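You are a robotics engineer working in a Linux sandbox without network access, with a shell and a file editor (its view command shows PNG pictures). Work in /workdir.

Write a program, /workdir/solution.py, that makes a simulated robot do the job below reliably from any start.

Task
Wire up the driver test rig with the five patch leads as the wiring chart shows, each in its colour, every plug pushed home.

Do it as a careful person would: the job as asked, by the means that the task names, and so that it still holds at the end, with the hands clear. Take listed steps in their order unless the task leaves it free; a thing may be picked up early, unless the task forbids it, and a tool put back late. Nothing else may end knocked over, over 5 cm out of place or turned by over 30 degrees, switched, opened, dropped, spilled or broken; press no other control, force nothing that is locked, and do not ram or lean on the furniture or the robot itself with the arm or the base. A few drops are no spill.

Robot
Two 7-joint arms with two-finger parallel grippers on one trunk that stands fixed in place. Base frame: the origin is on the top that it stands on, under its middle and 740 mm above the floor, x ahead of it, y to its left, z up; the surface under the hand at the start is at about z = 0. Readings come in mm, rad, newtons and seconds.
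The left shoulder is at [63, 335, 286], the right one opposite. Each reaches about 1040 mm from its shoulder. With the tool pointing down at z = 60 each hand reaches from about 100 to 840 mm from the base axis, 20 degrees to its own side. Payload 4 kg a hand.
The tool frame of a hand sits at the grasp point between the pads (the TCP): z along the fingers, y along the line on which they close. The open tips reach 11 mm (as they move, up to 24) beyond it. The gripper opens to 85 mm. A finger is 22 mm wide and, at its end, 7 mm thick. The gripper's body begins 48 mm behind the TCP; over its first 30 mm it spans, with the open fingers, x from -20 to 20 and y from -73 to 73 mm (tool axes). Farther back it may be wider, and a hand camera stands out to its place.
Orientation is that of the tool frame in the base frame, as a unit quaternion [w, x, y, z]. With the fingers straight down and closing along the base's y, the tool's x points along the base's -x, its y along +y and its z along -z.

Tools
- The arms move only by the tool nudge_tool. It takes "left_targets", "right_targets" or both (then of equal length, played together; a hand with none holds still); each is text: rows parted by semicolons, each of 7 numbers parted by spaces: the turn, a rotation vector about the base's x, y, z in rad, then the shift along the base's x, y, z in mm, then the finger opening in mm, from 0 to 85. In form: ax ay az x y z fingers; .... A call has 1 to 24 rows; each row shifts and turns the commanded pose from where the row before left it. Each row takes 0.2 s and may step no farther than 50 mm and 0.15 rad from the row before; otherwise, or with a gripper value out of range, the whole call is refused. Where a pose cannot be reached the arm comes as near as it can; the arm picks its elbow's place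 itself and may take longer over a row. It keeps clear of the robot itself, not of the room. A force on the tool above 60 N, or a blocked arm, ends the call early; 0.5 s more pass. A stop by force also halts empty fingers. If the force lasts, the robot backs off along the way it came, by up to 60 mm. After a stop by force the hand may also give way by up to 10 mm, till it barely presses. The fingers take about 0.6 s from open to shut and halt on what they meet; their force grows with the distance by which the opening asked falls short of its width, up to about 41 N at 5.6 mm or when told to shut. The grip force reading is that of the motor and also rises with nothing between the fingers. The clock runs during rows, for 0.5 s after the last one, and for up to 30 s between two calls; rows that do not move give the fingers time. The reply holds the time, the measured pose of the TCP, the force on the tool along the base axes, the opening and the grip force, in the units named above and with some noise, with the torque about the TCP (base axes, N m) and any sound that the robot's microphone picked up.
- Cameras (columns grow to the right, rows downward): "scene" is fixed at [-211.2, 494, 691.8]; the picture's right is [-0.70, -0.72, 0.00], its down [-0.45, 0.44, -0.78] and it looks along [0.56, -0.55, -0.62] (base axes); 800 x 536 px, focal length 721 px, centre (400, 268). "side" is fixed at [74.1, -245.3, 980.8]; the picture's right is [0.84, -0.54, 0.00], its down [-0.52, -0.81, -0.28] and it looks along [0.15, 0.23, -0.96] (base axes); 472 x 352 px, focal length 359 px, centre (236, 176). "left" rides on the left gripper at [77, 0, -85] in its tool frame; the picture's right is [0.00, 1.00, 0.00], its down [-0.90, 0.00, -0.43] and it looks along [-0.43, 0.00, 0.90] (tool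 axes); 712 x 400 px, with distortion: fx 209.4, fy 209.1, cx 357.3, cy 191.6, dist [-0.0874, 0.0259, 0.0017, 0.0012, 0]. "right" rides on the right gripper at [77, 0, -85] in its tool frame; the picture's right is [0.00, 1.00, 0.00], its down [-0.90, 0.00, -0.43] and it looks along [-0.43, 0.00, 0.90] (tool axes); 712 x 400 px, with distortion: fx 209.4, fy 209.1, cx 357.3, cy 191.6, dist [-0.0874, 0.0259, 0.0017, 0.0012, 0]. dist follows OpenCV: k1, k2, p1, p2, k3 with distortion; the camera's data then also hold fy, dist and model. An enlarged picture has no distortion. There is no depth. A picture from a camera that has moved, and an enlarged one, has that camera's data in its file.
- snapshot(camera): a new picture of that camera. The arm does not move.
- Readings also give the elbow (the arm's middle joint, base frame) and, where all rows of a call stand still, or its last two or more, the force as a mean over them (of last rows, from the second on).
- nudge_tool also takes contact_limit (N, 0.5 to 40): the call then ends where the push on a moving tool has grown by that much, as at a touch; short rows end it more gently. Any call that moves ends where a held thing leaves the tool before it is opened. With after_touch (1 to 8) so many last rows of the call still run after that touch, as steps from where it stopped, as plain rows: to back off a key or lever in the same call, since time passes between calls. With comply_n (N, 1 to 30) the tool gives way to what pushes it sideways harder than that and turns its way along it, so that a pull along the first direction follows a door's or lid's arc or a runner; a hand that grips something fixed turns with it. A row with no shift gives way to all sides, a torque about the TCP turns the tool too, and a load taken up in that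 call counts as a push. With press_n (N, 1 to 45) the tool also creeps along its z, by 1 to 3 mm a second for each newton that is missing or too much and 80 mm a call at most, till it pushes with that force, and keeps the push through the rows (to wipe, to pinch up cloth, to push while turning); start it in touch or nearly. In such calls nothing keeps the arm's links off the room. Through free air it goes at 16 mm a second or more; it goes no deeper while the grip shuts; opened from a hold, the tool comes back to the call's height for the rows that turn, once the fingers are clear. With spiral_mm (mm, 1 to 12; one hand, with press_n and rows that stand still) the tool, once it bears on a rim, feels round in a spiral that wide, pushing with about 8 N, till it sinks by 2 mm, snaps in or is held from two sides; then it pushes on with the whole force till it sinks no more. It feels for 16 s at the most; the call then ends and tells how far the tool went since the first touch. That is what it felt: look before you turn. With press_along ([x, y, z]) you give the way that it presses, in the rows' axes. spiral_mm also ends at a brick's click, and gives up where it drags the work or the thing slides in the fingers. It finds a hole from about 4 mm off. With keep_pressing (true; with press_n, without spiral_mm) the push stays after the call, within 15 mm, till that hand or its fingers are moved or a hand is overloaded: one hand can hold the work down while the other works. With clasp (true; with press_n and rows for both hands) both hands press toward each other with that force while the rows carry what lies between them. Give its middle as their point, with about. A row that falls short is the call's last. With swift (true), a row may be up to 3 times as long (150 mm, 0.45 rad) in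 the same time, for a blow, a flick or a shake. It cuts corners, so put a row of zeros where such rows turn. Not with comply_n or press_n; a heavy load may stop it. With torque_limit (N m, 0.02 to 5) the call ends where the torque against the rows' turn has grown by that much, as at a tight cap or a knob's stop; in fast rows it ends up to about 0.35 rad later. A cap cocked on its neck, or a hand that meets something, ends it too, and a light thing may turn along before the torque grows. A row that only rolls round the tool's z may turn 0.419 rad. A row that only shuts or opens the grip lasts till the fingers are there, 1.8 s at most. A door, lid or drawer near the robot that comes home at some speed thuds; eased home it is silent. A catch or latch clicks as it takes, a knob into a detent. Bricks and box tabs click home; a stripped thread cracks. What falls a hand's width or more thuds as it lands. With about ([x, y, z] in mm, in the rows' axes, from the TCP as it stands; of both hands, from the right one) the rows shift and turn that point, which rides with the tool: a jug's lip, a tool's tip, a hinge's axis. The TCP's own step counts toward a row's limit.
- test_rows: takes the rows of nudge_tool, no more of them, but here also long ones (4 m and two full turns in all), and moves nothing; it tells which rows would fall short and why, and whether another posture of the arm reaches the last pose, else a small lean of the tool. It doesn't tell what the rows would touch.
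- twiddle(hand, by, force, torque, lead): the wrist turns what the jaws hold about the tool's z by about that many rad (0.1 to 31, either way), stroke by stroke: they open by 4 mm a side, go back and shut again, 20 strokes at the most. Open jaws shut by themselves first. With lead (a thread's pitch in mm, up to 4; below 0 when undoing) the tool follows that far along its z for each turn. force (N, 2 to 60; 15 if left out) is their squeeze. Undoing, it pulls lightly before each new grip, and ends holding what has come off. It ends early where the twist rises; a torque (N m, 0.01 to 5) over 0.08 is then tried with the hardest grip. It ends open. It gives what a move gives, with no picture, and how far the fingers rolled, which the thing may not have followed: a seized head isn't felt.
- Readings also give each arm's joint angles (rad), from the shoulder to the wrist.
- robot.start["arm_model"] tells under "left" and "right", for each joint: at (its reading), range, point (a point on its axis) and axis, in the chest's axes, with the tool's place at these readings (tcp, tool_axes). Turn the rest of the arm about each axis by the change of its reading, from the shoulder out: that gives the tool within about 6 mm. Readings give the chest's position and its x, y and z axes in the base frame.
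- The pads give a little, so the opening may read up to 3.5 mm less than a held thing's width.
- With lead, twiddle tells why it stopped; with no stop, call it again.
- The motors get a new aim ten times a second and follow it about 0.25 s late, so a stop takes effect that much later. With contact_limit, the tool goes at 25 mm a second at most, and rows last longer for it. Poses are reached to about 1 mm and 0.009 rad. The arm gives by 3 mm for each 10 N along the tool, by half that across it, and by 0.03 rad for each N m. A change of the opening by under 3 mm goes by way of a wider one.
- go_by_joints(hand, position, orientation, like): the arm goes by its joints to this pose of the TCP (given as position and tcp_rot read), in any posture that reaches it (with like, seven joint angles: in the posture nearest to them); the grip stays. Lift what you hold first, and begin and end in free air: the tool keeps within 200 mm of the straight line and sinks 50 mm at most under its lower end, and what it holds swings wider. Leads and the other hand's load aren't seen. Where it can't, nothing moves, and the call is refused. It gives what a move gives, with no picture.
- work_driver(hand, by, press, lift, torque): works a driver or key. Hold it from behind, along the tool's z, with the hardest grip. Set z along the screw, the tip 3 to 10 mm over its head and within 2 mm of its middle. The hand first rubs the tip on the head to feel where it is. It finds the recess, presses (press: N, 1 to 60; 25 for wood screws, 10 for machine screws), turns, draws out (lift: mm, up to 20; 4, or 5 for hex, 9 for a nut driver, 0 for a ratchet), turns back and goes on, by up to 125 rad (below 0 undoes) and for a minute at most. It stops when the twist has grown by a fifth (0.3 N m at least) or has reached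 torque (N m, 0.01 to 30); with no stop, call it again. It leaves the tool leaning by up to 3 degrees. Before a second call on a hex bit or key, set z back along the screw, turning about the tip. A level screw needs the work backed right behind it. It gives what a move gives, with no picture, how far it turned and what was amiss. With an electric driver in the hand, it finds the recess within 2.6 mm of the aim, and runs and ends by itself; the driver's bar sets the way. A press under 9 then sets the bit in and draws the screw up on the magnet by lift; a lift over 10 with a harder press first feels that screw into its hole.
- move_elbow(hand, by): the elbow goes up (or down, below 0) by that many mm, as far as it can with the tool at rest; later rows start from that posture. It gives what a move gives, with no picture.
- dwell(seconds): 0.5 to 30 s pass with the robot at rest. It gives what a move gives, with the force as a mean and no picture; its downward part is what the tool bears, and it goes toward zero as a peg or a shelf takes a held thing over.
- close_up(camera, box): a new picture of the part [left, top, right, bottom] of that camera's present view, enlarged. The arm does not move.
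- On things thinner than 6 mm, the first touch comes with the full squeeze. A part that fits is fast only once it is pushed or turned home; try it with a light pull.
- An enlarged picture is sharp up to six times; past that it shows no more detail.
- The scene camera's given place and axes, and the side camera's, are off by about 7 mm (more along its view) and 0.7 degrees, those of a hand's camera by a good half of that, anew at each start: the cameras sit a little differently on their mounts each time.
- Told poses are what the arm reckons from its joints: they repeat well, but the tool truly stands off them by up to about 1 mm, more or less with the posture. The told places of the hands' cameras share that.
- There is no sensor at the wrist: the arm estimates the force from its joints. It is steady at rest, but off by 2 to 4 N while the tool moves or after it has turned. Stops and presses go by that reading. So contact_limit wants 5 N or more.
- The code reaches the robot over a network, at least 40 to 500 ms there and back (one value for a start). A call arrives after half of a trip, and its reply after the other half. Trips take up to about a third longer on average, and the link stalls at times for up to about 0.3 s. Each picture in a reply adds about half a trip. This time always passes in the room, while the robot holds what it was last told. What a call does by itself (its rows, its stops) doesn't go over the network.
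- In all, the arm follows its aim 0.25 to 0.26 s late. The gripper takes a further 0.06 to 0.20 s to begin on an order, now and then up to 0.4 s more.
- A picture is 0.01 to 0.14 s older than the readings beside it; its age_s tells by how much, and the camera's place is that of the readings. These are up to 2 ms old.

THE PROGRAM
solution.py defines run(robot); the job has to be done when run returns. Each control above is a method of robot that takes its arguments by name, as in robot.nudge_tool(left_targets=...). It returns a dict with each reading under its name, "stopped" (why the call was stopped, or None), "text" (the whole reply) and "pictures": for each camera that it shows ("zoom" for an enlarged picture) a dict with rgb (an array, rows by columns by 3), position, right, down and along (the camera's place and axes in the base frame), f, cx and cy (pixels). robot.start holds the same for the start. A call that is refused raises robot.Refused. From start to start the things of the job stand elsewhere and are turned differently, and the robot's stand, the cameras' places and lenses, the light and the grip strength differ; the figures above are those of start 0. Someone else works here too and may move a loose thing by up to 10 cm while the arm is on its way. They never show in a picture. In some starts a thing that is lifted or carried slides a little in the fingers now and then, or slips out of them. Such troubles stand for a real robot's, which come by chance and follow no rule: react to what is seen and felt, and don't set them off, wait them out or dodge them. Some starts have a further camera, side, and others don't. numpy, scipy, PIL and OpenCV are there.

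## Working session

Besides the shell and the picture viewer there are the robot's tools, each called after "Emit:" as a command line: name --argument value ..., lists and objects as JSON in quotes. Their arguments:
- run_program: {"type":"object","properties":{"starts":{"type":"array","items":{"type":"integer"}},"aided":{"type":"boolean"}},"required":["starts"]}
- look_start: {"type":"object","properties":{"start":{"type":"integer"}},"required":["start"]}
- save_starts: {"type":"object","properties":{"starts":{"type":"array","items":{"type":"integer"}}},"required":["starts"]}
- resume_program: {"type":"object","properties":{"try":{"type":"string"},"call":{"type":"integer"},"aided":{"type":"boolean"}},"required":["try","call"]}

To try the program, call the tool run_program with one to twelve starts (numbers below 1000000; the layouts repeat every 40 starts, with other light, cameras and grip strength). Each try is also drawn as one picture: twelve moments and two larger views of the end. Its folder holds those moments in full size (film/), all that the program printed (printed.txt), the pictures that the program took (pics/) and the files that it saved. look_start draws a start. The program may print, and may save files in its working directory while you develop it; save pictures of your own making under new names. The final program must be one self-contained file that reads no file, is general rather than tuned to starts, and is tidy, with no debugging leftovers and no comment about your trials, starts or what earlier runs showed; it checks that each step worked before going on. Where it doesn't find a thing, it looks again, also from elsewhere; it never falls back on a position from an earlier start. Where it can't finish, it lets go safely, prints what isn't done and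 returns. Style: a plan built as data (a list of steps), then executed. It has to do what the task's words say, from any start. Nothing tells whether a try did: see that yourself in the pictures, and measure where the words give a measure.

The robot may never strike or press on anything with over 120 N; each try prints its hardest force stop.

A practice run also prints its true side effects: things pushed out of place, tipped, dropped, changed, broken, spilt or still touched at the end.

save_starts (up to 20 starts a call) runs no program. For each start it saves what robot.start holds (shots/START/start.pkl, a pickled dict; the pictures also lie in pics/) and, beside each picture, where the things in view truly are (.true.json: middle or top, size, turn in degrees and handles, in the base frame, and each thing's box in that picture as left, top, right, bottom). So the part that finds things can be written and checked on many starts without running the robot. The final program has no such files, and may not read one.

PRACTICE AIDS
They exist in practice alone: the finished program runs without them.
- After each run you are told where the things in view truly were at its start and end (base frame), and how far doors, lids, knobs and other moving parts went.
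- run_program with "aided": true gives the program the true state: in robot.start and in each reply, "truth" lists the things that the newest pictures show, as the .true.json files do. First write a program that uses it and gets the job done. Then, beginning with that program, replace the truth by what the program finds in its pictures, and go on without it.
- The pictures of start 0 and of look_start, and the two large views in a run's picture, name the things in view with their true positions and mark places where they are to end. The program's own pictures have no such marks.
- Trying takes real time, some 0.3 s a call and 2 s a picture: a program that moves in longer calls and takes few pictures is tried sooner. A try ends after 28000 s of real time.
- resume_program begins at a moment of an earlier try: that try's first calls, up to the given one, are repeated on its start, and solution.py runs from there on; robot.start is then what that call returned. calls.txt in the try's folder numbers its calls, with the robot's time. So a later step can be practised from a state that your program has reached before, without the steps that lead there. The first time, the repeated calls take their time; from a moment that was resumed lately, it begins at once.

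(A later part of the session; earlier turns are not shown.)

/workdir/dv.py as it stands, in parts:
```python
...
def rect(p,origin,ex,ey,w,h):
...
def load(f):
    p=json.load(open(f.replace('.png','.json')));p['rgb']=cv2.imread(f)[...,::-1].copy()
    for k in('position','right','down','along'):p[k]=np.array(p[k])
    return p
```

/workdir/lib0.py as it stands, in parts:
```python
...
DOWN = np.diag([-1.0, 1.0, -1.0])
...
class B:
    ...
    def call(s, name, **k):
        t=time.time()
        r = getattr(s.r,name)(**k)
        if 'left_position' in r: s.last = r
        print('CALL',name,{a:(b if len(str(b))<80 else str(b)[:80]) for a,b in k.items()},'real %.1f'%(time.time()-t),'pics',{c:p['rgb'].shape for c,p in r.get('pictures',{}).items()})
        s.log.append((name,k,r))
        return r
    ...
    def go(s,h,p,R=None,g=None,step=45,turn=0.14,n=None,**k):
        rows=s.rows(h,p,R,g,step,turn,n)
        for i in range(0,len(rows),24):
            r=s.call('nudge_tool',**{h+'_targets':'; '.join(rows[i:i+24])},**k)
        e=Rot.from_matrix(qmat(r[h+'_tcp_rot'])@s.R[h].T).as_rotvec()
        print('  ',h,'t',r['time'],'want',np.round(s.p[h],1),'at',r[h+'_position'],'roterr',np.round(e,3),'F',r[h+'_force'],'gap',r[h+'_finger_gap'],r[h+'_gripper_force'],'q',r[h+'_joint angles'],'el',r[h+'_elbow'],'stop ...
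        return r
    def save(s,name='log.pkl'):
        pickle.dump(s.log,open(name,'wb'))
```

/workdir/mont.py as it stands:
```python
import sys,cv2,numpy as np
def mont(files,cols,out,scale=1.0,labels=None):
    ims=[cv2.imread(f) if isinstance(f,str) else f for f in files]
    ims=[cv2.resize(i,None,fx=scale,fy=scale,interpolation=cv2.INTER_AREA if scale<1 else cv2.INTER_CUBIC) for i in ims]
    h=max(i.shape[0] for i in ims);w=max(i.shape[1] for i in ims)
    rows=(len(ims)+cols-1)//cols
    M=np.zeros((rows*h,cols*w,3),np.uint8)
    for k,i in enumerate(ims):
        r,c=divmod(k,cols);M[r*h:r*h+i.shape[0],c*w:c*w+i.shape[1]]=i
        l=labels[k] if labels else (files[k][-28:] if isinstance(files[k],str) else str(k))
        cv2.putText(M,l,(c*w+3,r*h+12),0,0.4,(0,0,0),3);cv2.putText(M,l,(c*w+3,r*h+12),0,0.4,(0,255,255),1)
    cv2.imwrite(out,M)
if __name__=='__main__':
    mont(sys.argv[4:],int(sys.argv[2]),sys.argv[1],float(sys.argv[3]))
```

Emit:
run_program --starts '[0]' --aided true

```text
start 0: the program ran to its end; ended at 55 s after 49 calls; force stops 0; side effects: none; picture: runs/004_start0/film.png
truly, at the start (base frame, mm): red patch lead middle [314.0, 196.0, 2.0]; red banana plug middle [301.0, 308.0, 6.0], turned 2.0 degrees; red banana plug middle [343.0, 309.0, 6.0], turned 2.0 degrees; yellow patch lead middle [244.0, -91.0, 2.0]; yellow banana plug middle [217.0, 21.0, 6.0], turned 3.0 degrees; yellow banana plug middle [259.0, 23.0, 6.0], turned 3.0 degrees; black patch lead middle [195.0, -325.0, 2.0]; black banana plug middle [220.0, -213.0, 6.0], turned -23.0 degrees; black banana plug middle [259.0, -229.0, 6.0], turned -23.0 degrees; blue patch lead middle [392.0, 24.0, 2.0]; blue banana plug middle [342.0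, 126.0, 6.0], turned 18.0 degrees; blue banana plug middle [382.0, 139.0, 6.0], turned 18.0 degrees; green patch lead middle [359.0, -202.0, 2.0]; green banana plug middle [357.0, -87.0, 6.0], turned -9.0 degrees; green banana plug middle [399.0, -94.0, 6.0], turned -9.0 degrees; wiring chart middle [649.0, -11.0, 133.0], turned -90.0 degrees
truly, at the end (base frame, mm): red patch lead middle [314.0, 196.0, 2.0]; red banana plug middle [301.0, 308.0, 6.0], turned 2.0 degrees; red banana plug middle [343.0, 309.0, 6.0], turned 2.0 degrees; yellow patch lead middle [268.0, 171.0, 4.0]; yellow banana plug middle [406.0, 225.0, 6.0], turned -86.0 degrees; yellow banana plug middle [292.0, 26.0, 6.0], turned -154.0 degrees; black patch lead middle [195.0, -325.0, 2.0]; black banana plug middle [220.0, -213.0, 6.0], turned -23.0 degrees; black banana plug middle [259.0, -229.0, 6.0], turned -23.0 degrees; blue patch lead middle [392.0, 24.0, 2.0]; blue banana plug middle [342.0, 126.0, 6.0], turned 18.0 degrees; blue banana plug middle [382.0, 139.0, 6.0], turned 18.0 degrees; green patch lead middle [359.0, -202.0, 2.0]; green banana plug middle [357.0, -87.0, 6.0], turned -9.0 degrees; green banana plug middle [399.0, -94.0, 6.0], turned -9.0 degrees; wiring chart middle [649.0, -11.0, 133.0], turned -90.0 degrees
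32 -0.004] F [-19.7, -1.9, 0.0] gap 11.2 41.0 q [-0.035, 0.625, -0.436, 2.107, 0.483, 0.539, 2.388] el [302.8, 344.0, 629.1] stopped None
CALL nudge_tool {'left_targets': '0.00000 0.00000 0.00000 -1.500 0.000 0.000 0.0'} real 2.4 pics {}
   left t 45.2 want [412.5 227.7  50.3] at [400.2, 228.5, 47.2] roterr [ 0.002  0.03  -0.002] F [-17.6, -1.6, -0.7] gap 11.2 40.8 q [-0.033, 0.623, -0.435, 2.11, 0.485, 0.536, 2.384] el [302.8, 344.0, 629.1] stopped None
CALL close_up {'camera': 'left', 'box': [310, 235, 404, 288]} real 1.9 pics {'zoom': (398, 712, 3)}
CALL nudge_tool {'left_targets': '0.00000 0.00000 0.00000 10.000 0.000 0.000 0.0', 'contact_limit': 25} real 3.6 pics {}
   left t 47.3 want [422.5 227.7  50.3] at [400.7, 228.7, 47.7] roterr [ 0.004  0.046 -0.006] F [-34.3, -2.3, 5.8] gap 11.2 41.3 q [-0.044, 0.634, -0.447, 2.089, 0.475, 0.565, 2.402] el [305.9, 347.1, 627.0] stopped None
CALL nudge_tool {'left_targets': '0.00000 0.00000 0.00000 0.000 0.000 0.000 25.0'} real 2.5 pics {}
   left t 48.6 want [422.5 227.7  50.3] at [419.9, 227.2, 49.5] roterr [0.    0.006 0.   ] F [-6.1, -1.9, -0.9] gap 24.4 0.2 q [-0.035, 0.632, -0.431, 2.07, 0.492, 0.545, 2.389] el [306.0, 344.9, 627.1] stopped None
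CALL nudge_tool {'left_targets': '0.00000 0.00000 0.00000 -5.000 0.000 40.000 25.0; 0.00000 0.00000 0.00000 -5.000'} real 1.7 pics {}
   left t 50.3 want [412.5 227.7 130.3] at [412.7, 227.5, 130.3] roterr [-0.002 -0.002  0.002] F [-0.2, 0.3, -1.5] gap 24.9 0.0 q [-0.155, 0.459, -0.583, 2.018, 0.358, 0.764, 2.498] el [240.0, 365.1, 664.9] stopped None
CALL snapshot {'camera': 'left'} real 1.9 pics {'left': (400, 712, 3)}
CALL close_up {'camera': 'left', 'box': [300, 180, 414, 270]} real 1.5 pics {'zoom': (398, 712, 3)}
CALL snapshot {'camera': 'side'} real 1.3 pics {'side': (352, 472, 3)}
[('yellow patch lead', [268.0, 171.0, 4.0], None, None, [[209.0, 184.0, 2.0], [280.0, 51.0, 6.0], [377.0, 221.0, 7.0], [228.0, 217.0, 2.0]]), ('yellow banana plug', [406.0, 225.0, 6.0], -86.0, 88, None), ('yellow banana plug', [292.0, 26.0, 6.0], -154.0, 90, None)]
CALL nudge_tool {'left_targets': '0.00000 0.00000 0.00000 -15.625 -19.425 29.925 85.0; 0.00000 0.00000 0.00000 -15'} real 2.4 pics {}
   left t 54.3 want [350. 150. 250.] at [349.7, 150.1, 249.9] roterr [-0.002 -0.006  0.002] F [-1.8, 0.7, -1.3] gap 85.1 0.1 q [-0.047, 0.202, -0.709, 1.883, 0.15, 1.103, 2.421] el [140.0, 340.8, 699.0] stopped None
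CALL snapshot {'camera': 'left'} real 1.4 pics {'left': (400, 712, 3)}
```

```bash
cd /workdir; grep -v '^CALL' runs/004_start0/printed.txt | sed 's/ q \[.*el / el /' | cut -c1-330; python3 mont.py tmp/a.png 4 0.7 $(ls runs/004_start0/pics/*.png | tail -n +5)
```

```text
   left t 3.2 want [217.4  13.  100. ] at [217.4, 13.2, 99.4] roterr [0.006 0.003 0.004] F [1.0, -1.2, -3.4] gap 29.9 0.0 el [142.7, 174.0, 668.0] stopped None
   left t 4.7 want [217.4  13.   25.3] at [217.1, 13.4, 25.1] roterr [0.006 0.003 0.001] F [-0.1, -0.1, -3.0] gap 29.9 0.1 el [175.0, 114.8, 629.0] stopped None
   left t 6.4 want [217.4  13.   25.3] at [217.0, 13.5, 25.1] roterr [0.004 0.002 0.001] F [0.2, -0.8, -3.0] gap 11.2 40.8 el [175.0, 114.8, 629.0] stopped None
   left t 8.7 want [217.4  13.   85.3] at [217.8, 12.9, 85.8] roterr [0.001 0.001 0.001] F [0.1, -0.8, -4.3] gap 11.2 40.8 el [151.0, 165.0, 662.1] stopped None
[('yellow patch lead', [239.0, -89.0, 22.0], None, None, [[221.0, -156.0, 14.0], [250.0, -154.0, 2.0], [263.0, -6.0, 6.0], [219.0, -8.0, 66.0]]), ('yellow banana plug', [217.0, 20.0, 66.0], 4.0, 90, None), ('yellow banana plug', [262.0, 23.0, 6.0], -177.0, 90, None)]
   left t 14.2 want [300. 200.  90.] at [300.1, 201.0, 90.0] roterr [0.002 0.002 0.004] F [-0.6, 0.1, -2.0] gap 11.7 41.0 el [215.9, 323.0, 677.0] stopped None
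[('yellow patch lead', [202.0, 136.0, 22.0], None, None, [[146.0, 126.0, 2.0], [269.0, 40.0, 6.0], [278.0, 200.0, 71.0], [147.0, 163.0, 12.0]]), ('yellow banana plug', [307.0, 201.0, 71.0], -90.0, 90, None), ('yellow banana plug', [292.0, 23.0, 6.0], -126.0, 90, None)]
   left t 16.7 want [385.  227.7  50.3] at [385.3, 228.1, 50.0] roterr [0.002 0.002 0.004] F [0.3, -1.0, 0.0] gap 11.2 41.1 el [289.0, 335.0, 639.0] stopped None
   left t 20.0 want [396.  227.7  50.3] at [395.7, 227.7, 49.9] roterr [0.004 0.002 0.006] F [0.3, -0.1, 0.2] gap 11.2 40.6 el [293.9, 337.1, 634.8] stopped None
   left t 22.6 want [398.  227.7  50.3] at [398.1, 227.7, 50.0] roterr [0.002 0.    0.006] F [0.2, -0.3, 0.1] gap 11.2 40.9 el [295.0, 337.9, 634.7] stopped None
   left t 23.7 want [400.  227.7  50.3] at [398.8, 227.9, 49.9] roterr [0.004 0.002 0.004] F [-1.8, -0.6, 0.3] gap 11.2 40.4 el [294.9, 338.0, 634.0] stopped None
   left t 24.9 want [402.  227.7  50.3] at [399.0, 228.1, 49.7] roterr [0.    0.006 0.   ] F [-5.4, -0.5, 1.1] gap 11.2 40.9 el [296.1, 340.1, 634.0] stopped None
   left t 26.2 want [404.  227.7  50.3] at [399.1, 228.0, 49.6] roterr [0.    0.008 0.002] F [-7.8, 0.2, 1.9] gap 11.2 40.4 el [297.2, 340.9, 632.9] stopped None
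[('yellow patch lead', [268.0, 174.0, 9.0], None, None, [[210.0, 184.0, 2.0], [279.0, 51.0, 6.0], [377.0, 228.0, 31.0], [230.0, 218.0, 5.0]]), ('yellow banana plug', [406.0, 228.0, 31.0], -92.0, 89, None), ('yellow banana plug', [292.0, 26.0, 6.0], -153.0, 90, None)]
   left t 28.6 want [406.  227.7  50.3] at [399.3, 228.1, 49.7] roterr [ 0.     0.014 -0.002] F [-10.4, -0.9, 1.3] gap 11.2 40.6 el [298.0, 341.9, 633.0] stopped None
   left t 29.8 want [408.  227.7  50.3] at [399.3, 228.4, 49.8] roterr [ 0.     0.018 -0.002] F [-13.0, -1.2, 1.7] gap 11.2 40.8 el [299.0, 343.2, 631.9] stopped None
   left t 30.9 want [410.  227.7  50.3] at [399.5, 228.3, 49.8] roterr [ 0.002  0.02  -0.002] F [-17.2, -0.2, 3.4] gap 11.2 40.9 el [299.0, 343.2, 631.9] stopped None
   left t 32.1 want [412.  227.7  50.3] at [399.5, 228.4, 49.8] roterr [ 0.002  0.024 -0.002] F [-19.4, -0.6, 4.0] gap 11.2 40.8 el [300.1, 343.1, 631.0] stopped None
[('yellow patch lead', [268.0, 174.0, 10.0], None, None, [[210.0, 184.0, 2.0], [279.0, 51.0, 6.0], [377.0, 228.0, 32.0], [230.0, 218.0, 5.0]]), ('yellow banana plug', [406.0, 228.0, 31.0], -94.0, 89, None), ('yellow banana plug', [292.0, 26.0, 6.0], -153.0, 90, None)]
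   left t 34.6 want [414.  227.7  50.3] at [399.8, 228.5, 49.5] roterr [ 0.004  0.03  -0.004] F [-23.5, -1.4, 5.7] gap 11.2 40.2 el [301.1, 344.0, 630.2] stopped None
   left t 35.7 want [416.  227.7  50.3] at [400.0, 228.3, 49.3] roterr [ 0.004  0.032 -0.006] F [-25.5, -1.7, 6.3] gap 11.2 40.4 el [302.0, 344.1, 630.1] stopped None
   left t 36.8 want [418.  227.7  50.3] at [400.1, 228.4, 48.9] roterr [ 0.004  0.034 -0.006] F [-27.4, -2.4, 6.8] gap 11.2 40.7 el [302.9, 345.1, 629.0] stopped None
   left t 38.0 want [420.  227.7  50.3] at [400.5, 228.3, 48.3] roterr [ 0.006  0.04  -0.006] F [-29.9, -1.9, 6.4] gap 11.2 40.7 el [304.9, 344.9, 627.9] stopped None
[('yellow patch lead', [268.0, 175.0, 9.0], None, None, [[211.0, 184.0, 2.0], [279.0, 51.0, 6.0], [377.0, 229.0, 30.0], [230.0, 218.0, 4.0]]), ('yellow banana plug', [406.0, 228.0, 30.0], -91.0, 90, None), ('yellow banana plug', [292.0, 26.0, 6.0], -153.0, 90, None)]
   left t 40.5 want [418.5 227.7  50.3] at [400.4, 228.3, 47.9] roterr [ 0.004  0.038 -0.006] F [-27.8, -1.8, 5.9] gap 11.2 40.8 el [304.1, 345.1, 627.9] stopped None
   left t 41.8 want [417.  227.7  50.3] at [400.4, 228.5, 47.5] roterr [ 0.004  0.034 -0.006] F [-24.6, -2.5, 4.0] gap 11.2 40.9 el [304.1, 345.1, 627.9] stopped None
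   left t 43.0 want [415.5 227.7  50.3] at [400.4, 228.4, 47.5] roterr [ 0.004  0.034 -0.004] F [-22.7, -1.3, 1.8] gap 11.2 40.5 el [303.9, 343.8, 628.0] stopped None
   left t 44.1 want [414.  227.7  50.3] at [400.3, 228.5, 47.3] roterr [ 0.002  0.032 -0.004] F [-19.7, -1.9, 0.0] gap 11.2 41.0 el [302.8, 344.0, 629.1] stopped None
   left t 45.2 want [412.5 227.7  50.3] at [400.2, 228.5, 47.2] roterr [ 0.002  0.03  -0.002] F [-17.6, -1.6, -0.7] gap 11.2 40.8 el [302.8, 344.0, 629.1] stopped None
   left t 47.3 want [422.5 227.7  50.3] at [400.7, 228.7, 47.7] roterr [ 0.004  0.046 -0.006] F [-34.3, -2.3, 5.8] gap 11.2 41.3 el [305.9, 347.1, 627.0] stopped None
   left t 48.6 want [422.5 227.7  50.3] at [419.9, 227.2, 49.5] roterr [0.    0.006 0.   ] F [-6.1, -1.9, -0.9] gap 24.4 0.2 el [306.0, 344.9, 627.1] stopped None
   left t 50.3 want [412.5 227.7 130.3] at [412.7, 227.5, 130.3] roterr [-0.002 -0.002  0.002] F [-0.2, 0.3, -1.5] gap 24.9 0.0 el [240.0, 365.1, 664.9] stopped None
[('yellow patch lead', [268.0, 171.0, 4.0], None, None, [[209.0, 184.0, 2.0], [280.0, 51.0, 6.0], [377.0, 221.0, 7.0], [228.0, 217.0, 2.0]]), ('yellow banana plug', [406.0, 225.0, 6.0], -86.0, 88, None), ('yellow banana plug', [292.0, 26.0, 6.0], -154.0, 90, None)]
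   left t 54.3 want [350. 150. 250.] at [349.7, 150.1, 249.9] roterr [-0.002 -0.006  0.002] F [-1.8, 0.7, -1.3] gap 85.1 0.1 el [140.0, 340.8, 699.0] stopped None
```

View /workdir/tmp/a.png

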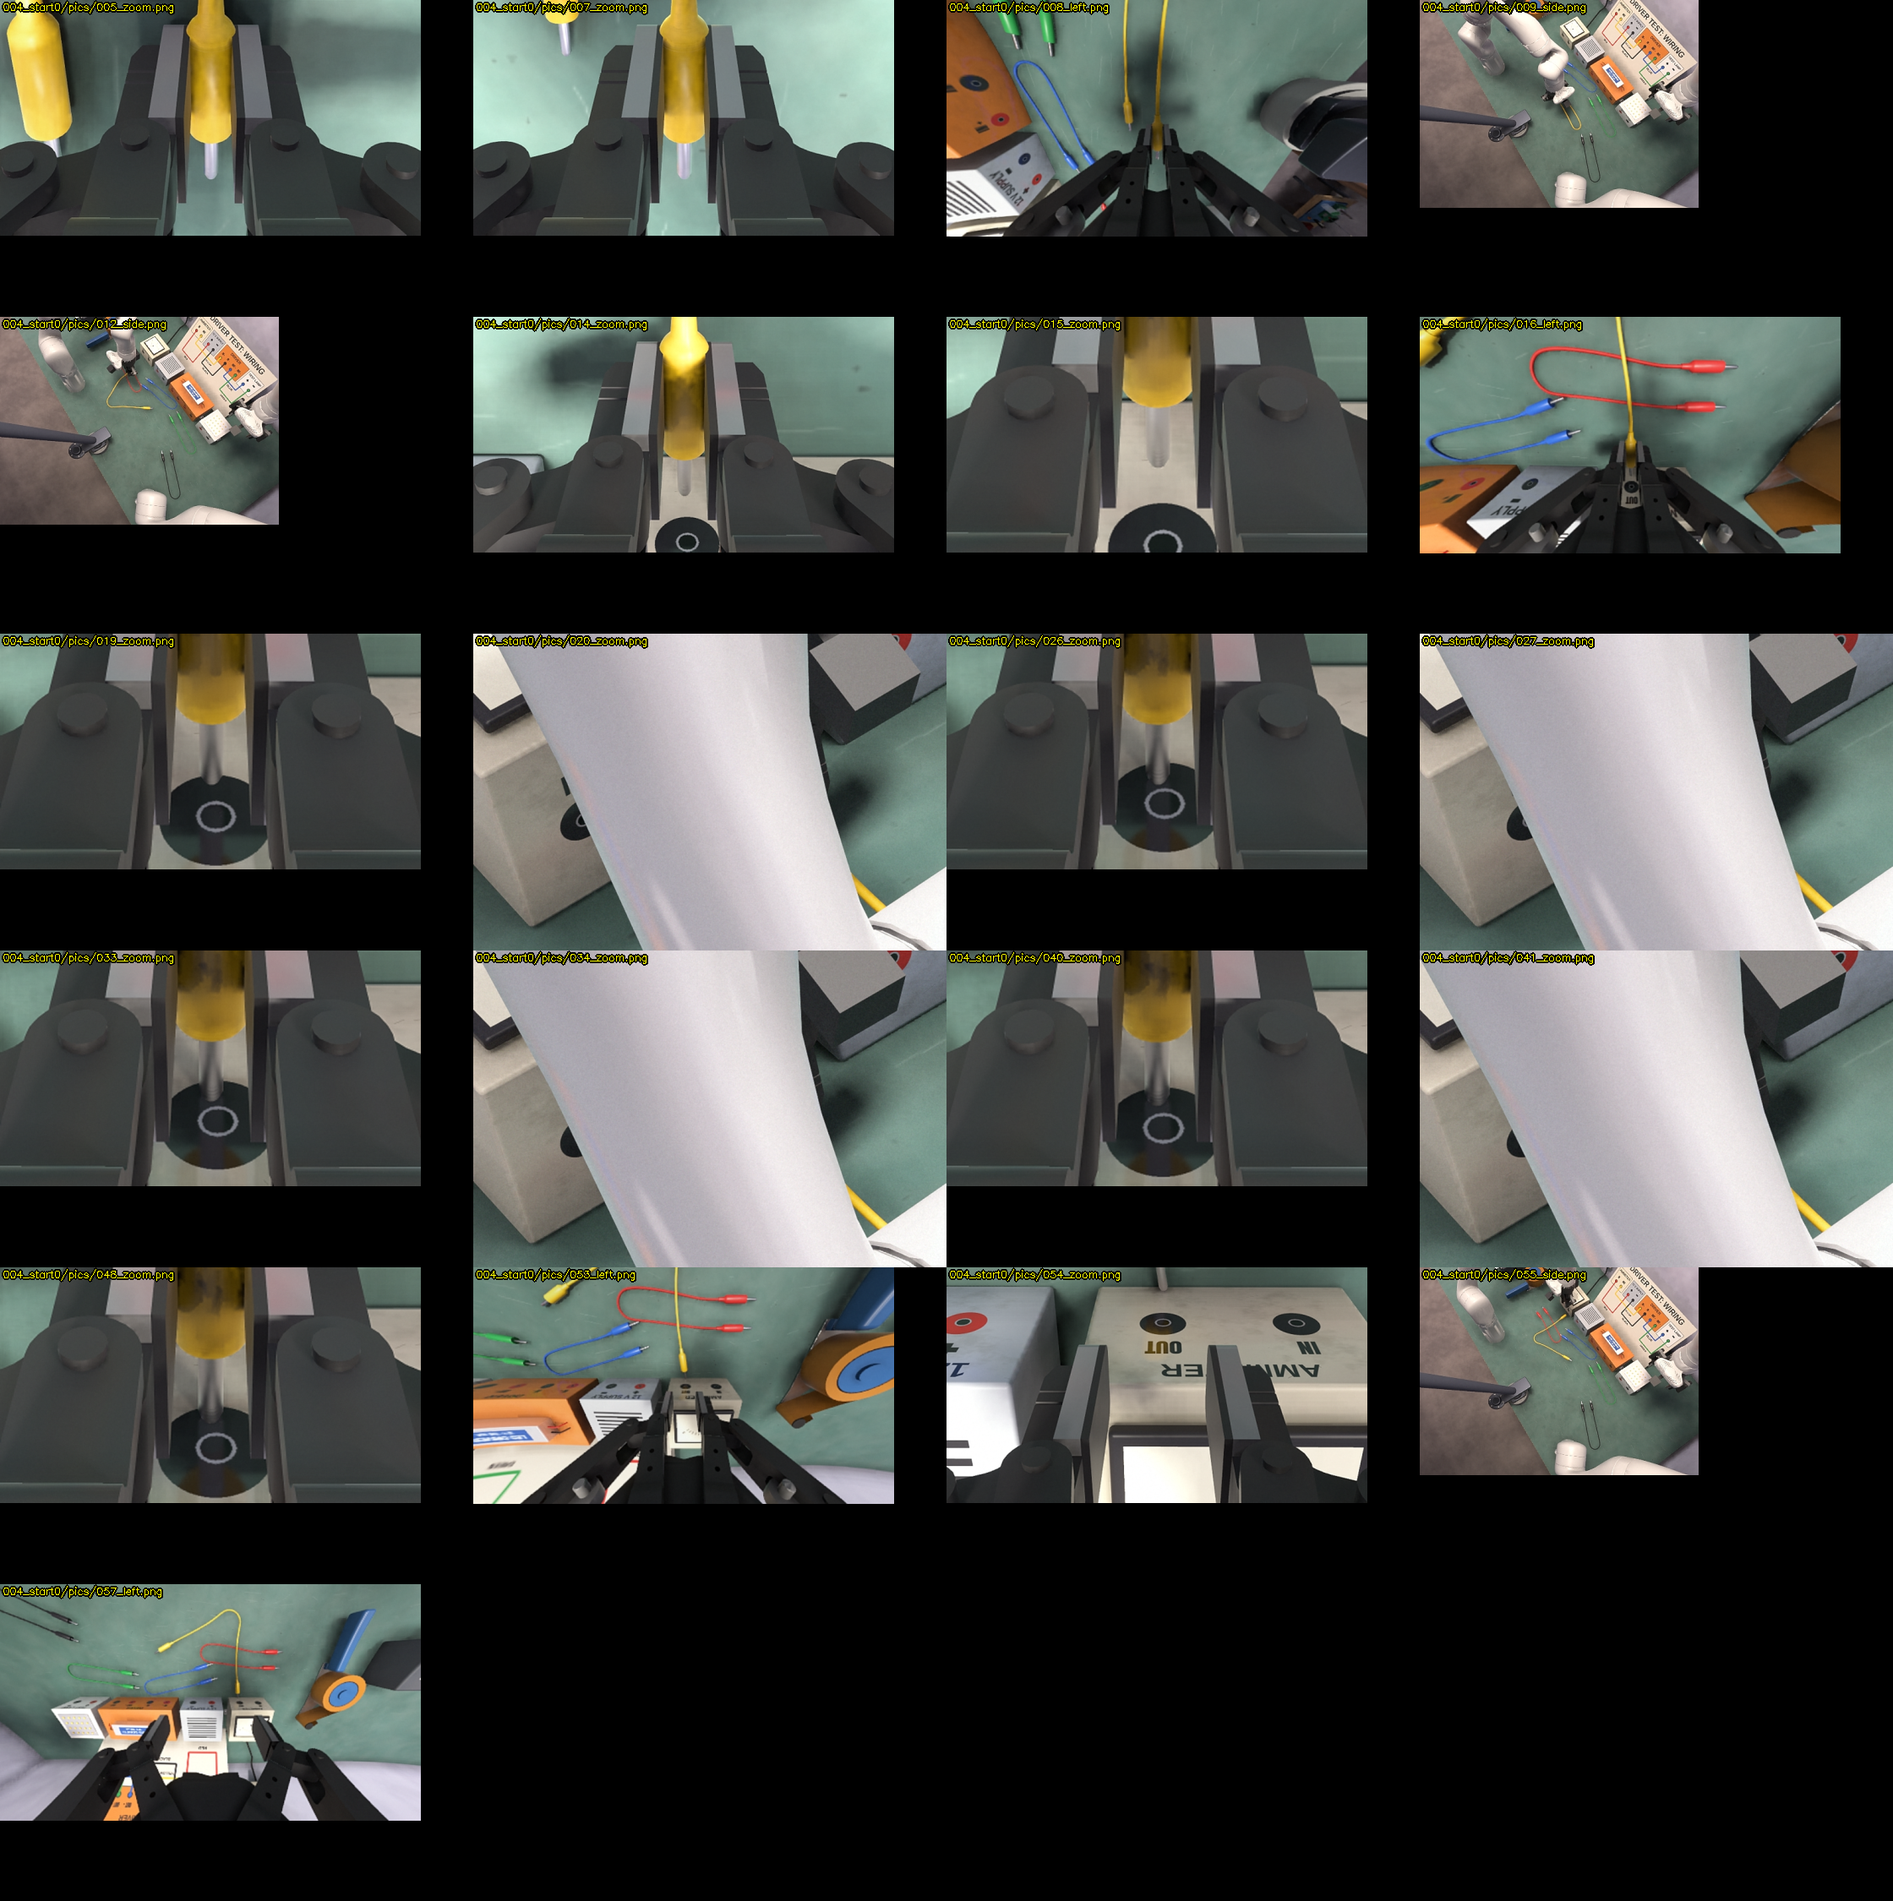

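```bash
cd /workdir; cat runs/004_start0/calls.txt | head -24; python3 -c "
from dv import *
a=[load('runs/004_start0/pics/%s_zoom.png'%k) for k in ('007','015','019','026')]
print([(p['f'],p['cx'],p['cy']) for p in a])
im=[cv2.resize(p['rgb'][:,256:456,::-1],None,fx=2,fy=2,interpolation=cv2.INTER_CUBIC) for p in a]
im+=[cv2.resize(rect(a[3],[435.5,238,45],[0,-.05,0],[0,0,-.05],400,398),(400,796))]
cv2.imwrite('tmp/a.png',np.hstack(im))
"
```

```text
1 3.2 s nudge_tool
2 4.7 s nudge_tool
3 6.4 s nudge_tool
4 7.0 s close_up
5 8.7 s nudge_tool
6 9.2 s close_up
7 10.0 s snapshot
8 10.7 s snapshot
9 14.2 s nudge_tool
10 14.7 s snapshot
11 16.7 s nudge_tool
12 17.1 s close_up
13 17.8 s close_up
14 18.5 s snapshot
15 20.0 s nudge_tool
16 20.4 s close_up
17 21.2 s close_up
18 22.6 s nudge_tool
19 23.7 s nudge_tool
20 24.9 s nudge_tool
21 26.2 s nudge_tool
22 26.7 s close_up
23 27.3 s close_up
24 28.6 s nudge_tool
[(900.9, 357.9, -36.4), (1516.9, 358.7, -316.2), (1516.9, 358.7, -316.2), (1516.9, 358.7, -316.2)]
```

View /workdir/tmp/a.png

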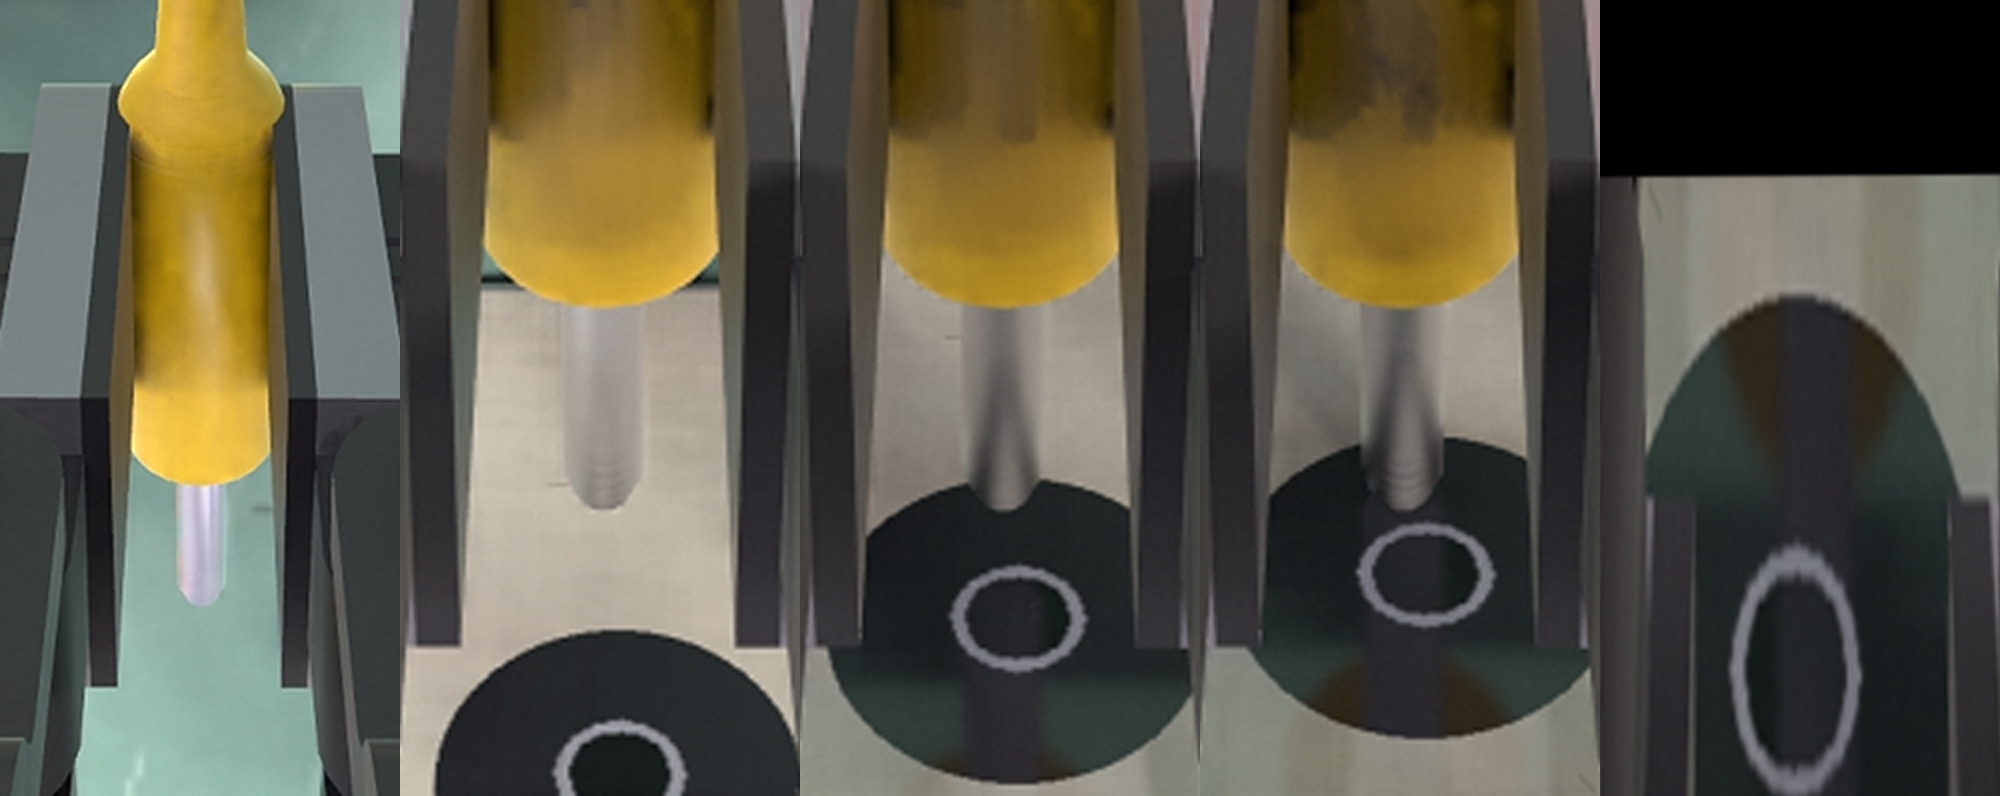

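```bash
cd /workdir; cat > e3.py <<'E'
def tr(r,col):
    print([(t['centre'],t.get('yaw'),t.get('tilt')) for t in r.get('truth',[]) if col in t['name'] and 'plug' in t['name']])
def run(robot):
    b=B(robot);h='left';b.g[h]=0;b.p[h]=np.array([396,227.7,50.3]);b.R[h]=DOWN
    Z=lambda: tr(b.call('close_up',camera=h,box=[310,235,404,288]),'yellow')
    b.go(h,[396,228.8,55.5]);Z()
    for k in range(16):
        r=b.go(h,b.p[h]+[2.5,0,0])
        if k in (0,3,7,11): Z()
        if r['left_force'][0]<-30: break
    Z()
    for k in range(20):
        r=b.go(h,b.p[h]+[-3,0,0])
        if r['left_position'][0]<396: break
    Z()
    for dy,dz in ((1.5,0),(2.5,0),(0,-1.5),(0,-2.5),(0,2)):
        print('OFFSET',dy,dz)
        b.go(h,[393,228.8+dy,55.5+dz])
        r=b.go(h,b.p[h]+[24,0,0],n=6,contact_limit=12)
        Z()
        b.p[h]=np.array(r['left_position'])+[-r['left_force'][0]/1.5,0,0] if r['stopped'] else b.p[h]
        r=b.go(h,b.p[h]+[-26,0,0],n=4)
        b.p[h]=np.array(r['left_position'])
    b.save()
E
cat lib0.py e3.py > solution.py
```

```text
(no output)
```

Emit:
resume_program --try "004_start0" --call 15 --aided true

```text
start 0: the program ran to its end; ended at 90 s after 58 calls; force stops 0; side effects: rig yellow lead a is still touched; picture: runs/005_start0/film.png
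truly, at the start (base frame, mm): red patch lead middle [314.0, 196.0, 2.0]; red banana plug middle [301.0, 308.0, 6.0], turned 2.0 degrees; red banana plug middle [343.0, 309.0, 6.0], turned 2.0 degrees; yellow patch lead middle [244.0, -91.0, 2.0]; yellow banana plug middle [217.0, 21.0, 6.0], turned 3.0 degrees; yellow banana plug middle [259.0, 23.0, 6.0], turned 3.0 degrees; black patch lead middle [195.0, -325.0, 2.0]; black banana plug middle [220.0, -213.0, 6.0], turned -23.0 degrees; black banana plug middle [259.0, -229.0, 6.0], turned -23.0 degrees; blue patch lead middle [392.0, 24.0, 2.0]; blue banana plug middle [342.0, 126.0, 6.0], turned 18.0 degrees; blue banana plug middle [382.0, 139.0, 6.0], turned 18.0 degrees; green patch lead middle [359.0, -202.0, 2.0]; green banana plug middle [357.0, -87.0, 6.0], turned -9.0 degrees; green banana plug middle [399.0, -94.0, 6.0], turned -9.0 degrees; wiring chart middle [649.0, -11.0, 133.0], turned -90.0 degrees
truly, at the end (base frame, mm): red patch lead middle [314.0, 196.0, 2.0]; red banana plug middle [301.0, 308.0, 6.0], turned 2.0 degrees; red banana plug middle [343.0, 309.0, 6.0], turned 2.0 degrees; yellow patch lead middle [255.0, 173.0, 11.0]; yellow banana plug middle [380.0, 228.0, 40.0], turned -86.0 degrees; yellow banana plug middle [292.0, 27.0, 6.0], turned -162.0 degrees; black patch lead middle [195.0, -325.0, 2.0]; black banana plug middle [220.0, -213.0, 6.0], turned -23.0 degrees; black banana plug middle [259.0, -229.0, 6.0], turned -23.0 degrees; blue patch lead middle [392.0, 24.0, 2.0]; blue banana plug middle [342.0, 126.0, 6.0], turned 18.0 degrees; blue banana plug middle [382.0, 139.0, 6.0], turned 18.0 degrees; green patch lead middle [359.0, -202.0, 2.0]; green banana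 plug middle [357.0, -87.0, 6.0], turned -9.0 degrees; green banana plug middle [399.0, -94.0, 6.0], turned -9.0 degrees; blue tape gun middle [363.0, 495.0, 29.0], turned 0.0 degrees
426, 2.157, 0.504, 0.494, 2.346] el [290.8, 340.0, 638.1] stopped None
CALL nudge_tool {'left_targets': '0.00000 0.00000 0.00000 4.000 0.000 0.000 0.0; 0.00000 0.00000 0.00000 4.000 0.0', 'contact_limit': 12} real 4.9 pics {}
   left t 81.8 want [417.  228.8  53. ] at [401.8, 228.7, 53.7] roterr [0.006 0.002 0.004] F [-1.2, 1.3, 2.3] gap 11.2 41.5 q [-0.026, 0.597, -0.431, 2.126, 0.504, 0.52, 2.354] el [294.0, 342.1, 634.9] stopped stopped in row 5 (left hand): the force on the tool changed by as much as was asked; the commanded pose now lies on the row's line, as far along as the tool got
CALL close_up {'camera': 'left', 'box': [310, 235, 404, 288]} real 2.2 pics {'zoom': (398, 712, 3)}
[([408.0, 229.0, 35.0], -86.0, 91), ([292.0, 27.0, 6.0], -162.0, 90)]
CALL nudge_tool {'left_targets': '0.00000 0.00000 0.00000 -6.500 0.000 0.000 0.0; 0.00000 0.00000 0.00000 -6.500 0'} real 3.9 pics {}
   left t 84.3 want [376.6 228.7  53.7] at [375.3, 228.5, 52.4] roterr [-0.002 -0.004  0.   ] F [-1.0, 0.5, 0.3] gap 11.2 40.8 q [-0.007, 0.564, -0.421, 2.213, 0.52, 0.454, 2.311] el [283.0, 337.2, 643.1] stopped None
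OFFSET 0 2
CALL nudge_tool {'left_targets': '0.00000 0.00000 0.00000 17.700 0.300 5.100 0.0'} real 2.3 pics {}
   left t 85.5 want [393.  228.8  57.5] at [393.1, 228.2, 58.0] roterr [-0.002 -0.002  0.002] F [-1.8, -0.7, 0.3] gap 11.2 40.7 q [-0.038, 0.578, -0.449, 2.152, 0.503, 0.51, 2.347] el [286.9, 344.9, 640.0] stopped None
CALL nudge_tool {'left_targets': '0.00000 0.00000 0.00000 4.000 0.000 0.000 0.0; 0.00000 0.00000 0.00000 4.000 0.0', 'contact_limit': 12} real 4.4 pics {}
   left t 87.6 want [417.  228.8  57.5] at [399.4, 228.2, 57.4] roterr [ 0.002  0.006 -0.006] F [0.5, 1.1, -1.0] gap 11.2 40.6 q [-0.045, 0.592, -0.457, 2.126, 0.503, 0.536, 2.36] el [291.9, 347.2, 637.0] stopped stopped in row 5 (left hand): the force on the tool changed by as much as was asked; the commanded pose now lies on the row's line, as far along as the tool got
CALL close_up {'camera': 'left', 'box': [310, 235, 404, 288]} real 2.0 pics {'zoom': (398, 712, 3)}
[([406.0, 228.0, 39.0], -87.0, 91), ([292.0, 27.0, 6.0], -162.0, 90)]
CALL nudge_tool {'left_targets': '0.00000 0.00000 0.00000 -6.500 0.000 0.000 0.0; 0.00000 0.00000 0.00000 -6.500 0'} real 4.1 pics {}
   left t 90.1 want [373.1 228.2  57.4] at [374.1, 228.6, 58.6] roterr [-0.006 -0.004 -0.002] F [1.9, 0.7, -0.5] gap 11.2 40.3 q [-0.03, 0.552, -0.449, 2.213, 0.517, 0.471, 2.316] el [278.0, 341.9, 646.0] stopped None
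```

```bash
cd /workdir; grep -v '^CALL' runs/005_start0/printed.txt | sed 's/ q \[.*stopped / /' | cut -c1-170; python3 mont.py tmp/a.png 4 0.6 $(ls runs/005_start0/pics/*zoom.png | tail -n 12)
```

```text
   left t 21.1 want [396.  228.8  55.5] at [396.3, 228.6, 55.7] roterr [0.002 0.    0.004] F [0.4, -0.1, 0.1] gap 11.2 40.7 None
[([403.0, 229.0, 37.0], -90.0, 90), ([292.0, 26.0, 6.0], -153.0, 90)]
   left t 23.0 want [398.5 228.8  55.5] at [398.5, 229.0, 55.6] roterr [0.004 0.002 0.006] F [0.7, 0.2, 0.0] gap 11.2 40.6 None
[([405.0, 229.0, 37.0], -90.0, 90), ([292.0, 26.0, 6.0], -153.0, 90)]
   left t 24.9 want [401.  228.8  55.5] at [401.3, 229.0, 55.2] roterr [0.004 0.002 0.006] F [0.2, 0.5, -0.7] gap 11.2 40.8 None
   left t 26.2 want [403.5 228.8  55.5] at [402.9, 229.1, 54.8] roterr [0.004 0.002 0.006] F [-0.5, 0.4, -0.9] gap 11.2 40.7 None
   left t 27.4 want [406.  228.8  55.5] at [404.5, 228.9, 55.1] roterr [0.002 0.006 0.006] F [-2.1, 0.2, -2.0] gap 11.2 40.6 None
[([411.0, 229.0, 36.0], -91.0, 90), ([292.0, 26.0, 6.0], -155.0, 90)]
   left t 29.3 want [408.5 228.8  55.5] at [408.1, 228.9, 54.8] roterr [0.002 0.002 0.006] F [-1.4, 0.6, -0.9] gap 11.2 40.9 None
   left t 30.5 want [411.  228.8  55.5] at [409.5, 229.0, 55.0] roterr [0.004 0.008 0.004] F [-2.6, -0.1, -2.5] gap 11.2 40.7 None
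   left t 31.6 want [413.5 228.8  55.5] at [410.5, 229.2, 54.9] roterr [-0.002  0.006  0.002] F [-5.0, -0.4, 0.7] gap 11.2 40.4 None
   left t 32.8 want [416.  228.8  55.5] at [411.5, 229.1, 54.9] roterr [0.002 0.008 0.   ] F [-7.6, 0.5, 2.1] gap 11.2 40.9 None
[([418.0, 229.0, 36.0], -91.0, 90), ([292.0, 26.0, 6.0], -157.0, 90)]
   left t 34.6 want [418.5 228.8  55.5] at [414.5, 229.2, 55.0] roterr [0.002 0.008 0.   ] F [-7.3, 0.1, 1.6] gap 11.2 40.4 None
   left t 35.7 want [421.  228.8  55.5] at [416.0, 229.3, 55.0] roterr [ 0.     0.008 -0.002] F [-8.9, -0.6, 2.4] gap 11.2 40.6 None
   left t 36.8 want [423.5 228.8  55.5] at [416.1, 229.3, 55.1] roterr [ 0.     0.01  -0.002] F [-12.7, -1.0, 3.9] gap 11.2 41.5 None
   left t 38.0 want [426.  228.8  55.5] at [416.2, 229.2, 55.1] roterr [ 0.002  0.016 -0.002] F [-16.7, -1.5, 5.7] gap 11.2 40.7 None
[([422.0, 229.0, 36.0], -92.0, 89), ([292.0, 26.0, 6.0], -159.0, 90)]
   left t 39.8 want [428.5 228.8  55.5] at [416.4, 229.2, 55.0] roterr [ 0.004  0.02  -0.002] F [-19.8, -0.7, 6.9] gap 11.2 40.9 None
   left t 41.0 want [431.  228.8  55.5] at [416.5, 229.1, 54.7] roterr [ 0.006  0.026 -0.002] F [-24.7, -0.8, 8.6] gap 11.2 41.4 None
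   left t 42.2 want [433.5 228.8  55.5] at [416.7, 229.2, 54.6] roterr [ 0.006  0.034 -0.006] F [-27.8, -2.0, 7.7] gap 11.2 40.4 None
   left t 43.5 want [436.  228.8  55.5] at [416.9, 229.2, 54.4] roterr [ 0.008  0.038 -0.006] F [-30.9, -1.3, 8.8] gap 11.2 40.7 None
[([422.0, 229.0, 36.0], -90.0, 90), ([292.0, 26.0, 6.0], -159.0, 90)]
   left t 45.2 want [433.  228.8  55.5] at [416.9, 229.2, 54.2] roterr [ 0.006  0.036 -0.004] F [-26.7, -0.6, 7.6] gap 11.2 40.4 None
   left t 46.4 want [430.  228.8  55.5] at [416.7, 229.2, 54.1] roterr [ 0.004  0.03  -0.002] F [-22.0, -0.5, 6.1] gap 11.2 40.6 None
   left t 47.5 want [427.  228.8  55.5] at [416.6, 229.2, 54.0] roterr [ 0.004  0.024 -0.002] F [-17.2, -0.7, 4.5] gap 11.2 40.9 None
   left t 48.6 want [424.  228.8  55.5] at [416.5, 229.2, 53.8] roterr [0.002 0.02  0.   ] F [-12.7, -0.6, 2.7] gap 11.2 40.8 None
   left t 49.9 want [421.  228.8  55.5] at [416.4, 229.2, 53.7] roterr [0.002 0.016 0.   ] F [-7.7, -0.6, -1.3] gap 11.2 41.0 None
   left t 51.1 want [418.  228.8  55.5] at [416.2, 229.3, 53.6] roterr [-0.002  0.008  0.   ] F [-1.8, -1.5, -3.7] gap 11.2 40.7 None
   left t 52.2 want [415.  228.8  55.5] at [416.3, 229.1, 53.6] roterr [-0.002  0.002  0.002] F [3.1, -1.4, -6.2] gap 11.2 40.8 None
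   left t 53.4 want [412.  228.8  55.5] at [416.1, 229.1, 53.5] roterr [-0.004 -0.002  0.004] F [7.5, -0.5, -7.5] gap 11.2 41.0 None
   left t 54.5 want [409.  228.8  55.5] at [414.3, 229.2, 53.7] roterr [-0.004 -0.006  0.006] F [9.5, 0.1, -7.9] gap 11.2 40.2 None
   left t 55.6 want [406.  228.8  55.5] at [407.1, 229.2, 54.1] roterr [-0.002  0.     0.002] F [3.2, -0.7, -5.4] gap 11.2 40.9 None
   left t 56.8 want [403.  228.8  55.5] at [402.3, 229.1, 54.3] roterr [0. 0. 0.] F [0.7, -0.9, -2.8] gap 11.2 40.5 None
   left t 58.0 want [400.  228.8  55.5] at [399.6, 229.1, 55.6] roterr [-0.002 -0.002  0.   ] F [-0.5, -0.4, -0.8] gap 11.2 40.7 None
   left t 59.2 want [397.  228.8  55.5] at [396.9, 229.0, 55.9] roterr [-0.002 -0.004  0.   ] F [-0.3, 0.1, 0.0] gap 11.2 40.7 None
   left t 60.3 want [394.  228.8  55.5] at [393.7, 229.3, 55.6] roterr [ 0.    -0.002  0.   ] F [-0.6, -0.3, -0.1] gap 11.2 40.9 None
[([400.0, 229.0, 37.0], -86.0, 91), ([292.0, 26.0, 6.0], -161.0, 90)]
OFFSET 1.5 0
   left t 62.2 want [393.  230.3  55.5] at [392.6, 231.0, 55.4] roterr [-0.002 -0.002  0.002] F [-0.4, -0.5, -0.5] gap 11.2 40.5 None
   left t 64.3 want [417.  230.3  55.5] at [411.7, 229.5, 54.5] roterr [-0.002  0.01  -0.006] F [-9.7, -2.8, 0.1] gap 11.2 40.6 None
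[([418.0, 229.0, 36.0], -88.0, 91), ([292.0, 26.0, 6.0], -161.0, 90)]
   left t 66.8 want [391.  230.3  55.5] at [391.0, 230.4, 55.2] roterr [ 0.    -0.002  0.002] F [0.3, 0.0, -0.2] gap 11.2 40.4 None
OFFSET 2.5 0
   left t 67.9 want [393.  231.3  55.5] at [392.6, 231.9, 55.9] roterr [-0.002 -0.002  0.002] F [0.6, -0.3, -0.4] gap 11.2 40.5 None
   left t 70.0 want [417.  231.3  55.5] at [411.3, 229.4, 54.3] roterr [-0.002  0.012 -0.006] F [-8.3, -1.8, -1.5] gap 11.2 40.6 None
[([417.0, 229.0, 36.0], -89.0, 91), ([292.0, 26.0, 6.0], -161.0, 90)]
   left t 72.5 want [391.  231.3  55.5] at [391.0, 231.3, 56.4] roterr [ 0.    -0.004  0.   ] F [-0.3, 0.6, 0.6] gap 11.2 41.1 None
OFFSET 0 -1.5
   left t 73.6 want [393.  228.8  54. ] at [393.7, 228.6, 53.4] roterr [ 0.    -0.002  0.002] F [-1.0, 0.2, 0.3] gap 11.2 41.2 None
   left t 76.1 want [417.  228.8  54. ] at [411.7, 229.2, 54.0] roterr [0.    0.004 0.   ] F [-0.9, -0.4, 0.9] gap 11.2 40.4 in row 6 (left hand): the force on the tool c
[([418.0, 229.0, 35.0], -87.0, 91), ([292.0, 27.0, 6.0], -162.0, 90)]
   left t 78.5 want [386.3 229.2  54. ] at [385.5, 229.7, 53.6] roterr [0.002 0.    0.002] F [0.3, 1.0, 0.0] gap 11.2 40.8 None
OFFSET 0 -2.5
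   left t 79.8 want [393.  228.8  53. ] at [392.4, 228.0, 52.6] roterr [0.002 0.    0.002] F [1.4, 0.6, -0.3] gap 11.2 40.8 None
   left t 81.8 want [417.  228.8  53. ] at [401.8, 228.7, 53.7] roterr [0.006 0.002 0.004] F [-1.2, 1.3, 2.3] gap 11.2 41.5 in row 5 (left hand): the force on the tool ch
[([408.0, 229.0, 35.0], -86.0, 91), ([292.0, 27.0, 6.0], -162.0, 90)]
   left t 84.3 want [376.6 228.7  53.7] at [375.3, 228.5, 52.4] roterr [-0.002 -0.004  0.   ] F [-1.0, 0.5, 0.3] gap 11.2 40.8 None
OFFSET 0 2
   left t 85.5 want [393.  228.8  57.5] at [393.1, 228.2, 58.0] roterr [-0.002 -0.002  0.002] F [-1.8, -0.7, 0.3] gap 11.2 40.7 None
   left t 87.6 want [417.  228.8  57.5] at [399.4, 228.2, 57.4] roterr [ 0.002  0.006 -0.006] F [0.5, 1.1, -1.0] gap 11.2 40.6 in row 5 (left hand): the force on the tool
[([406.0, 228.0, 39.0], -87.0, 91), ([292.0, 27.0, 6.0], -162.0, 90)]
   left t 90.1 want [373.1 228.2  57.4] at [374.1, 228.6, 58.6] roterr [-0.006 -0.004 -0.002] F [1.9, 0.7, -0.5] gap 11.2 40.3 None
```

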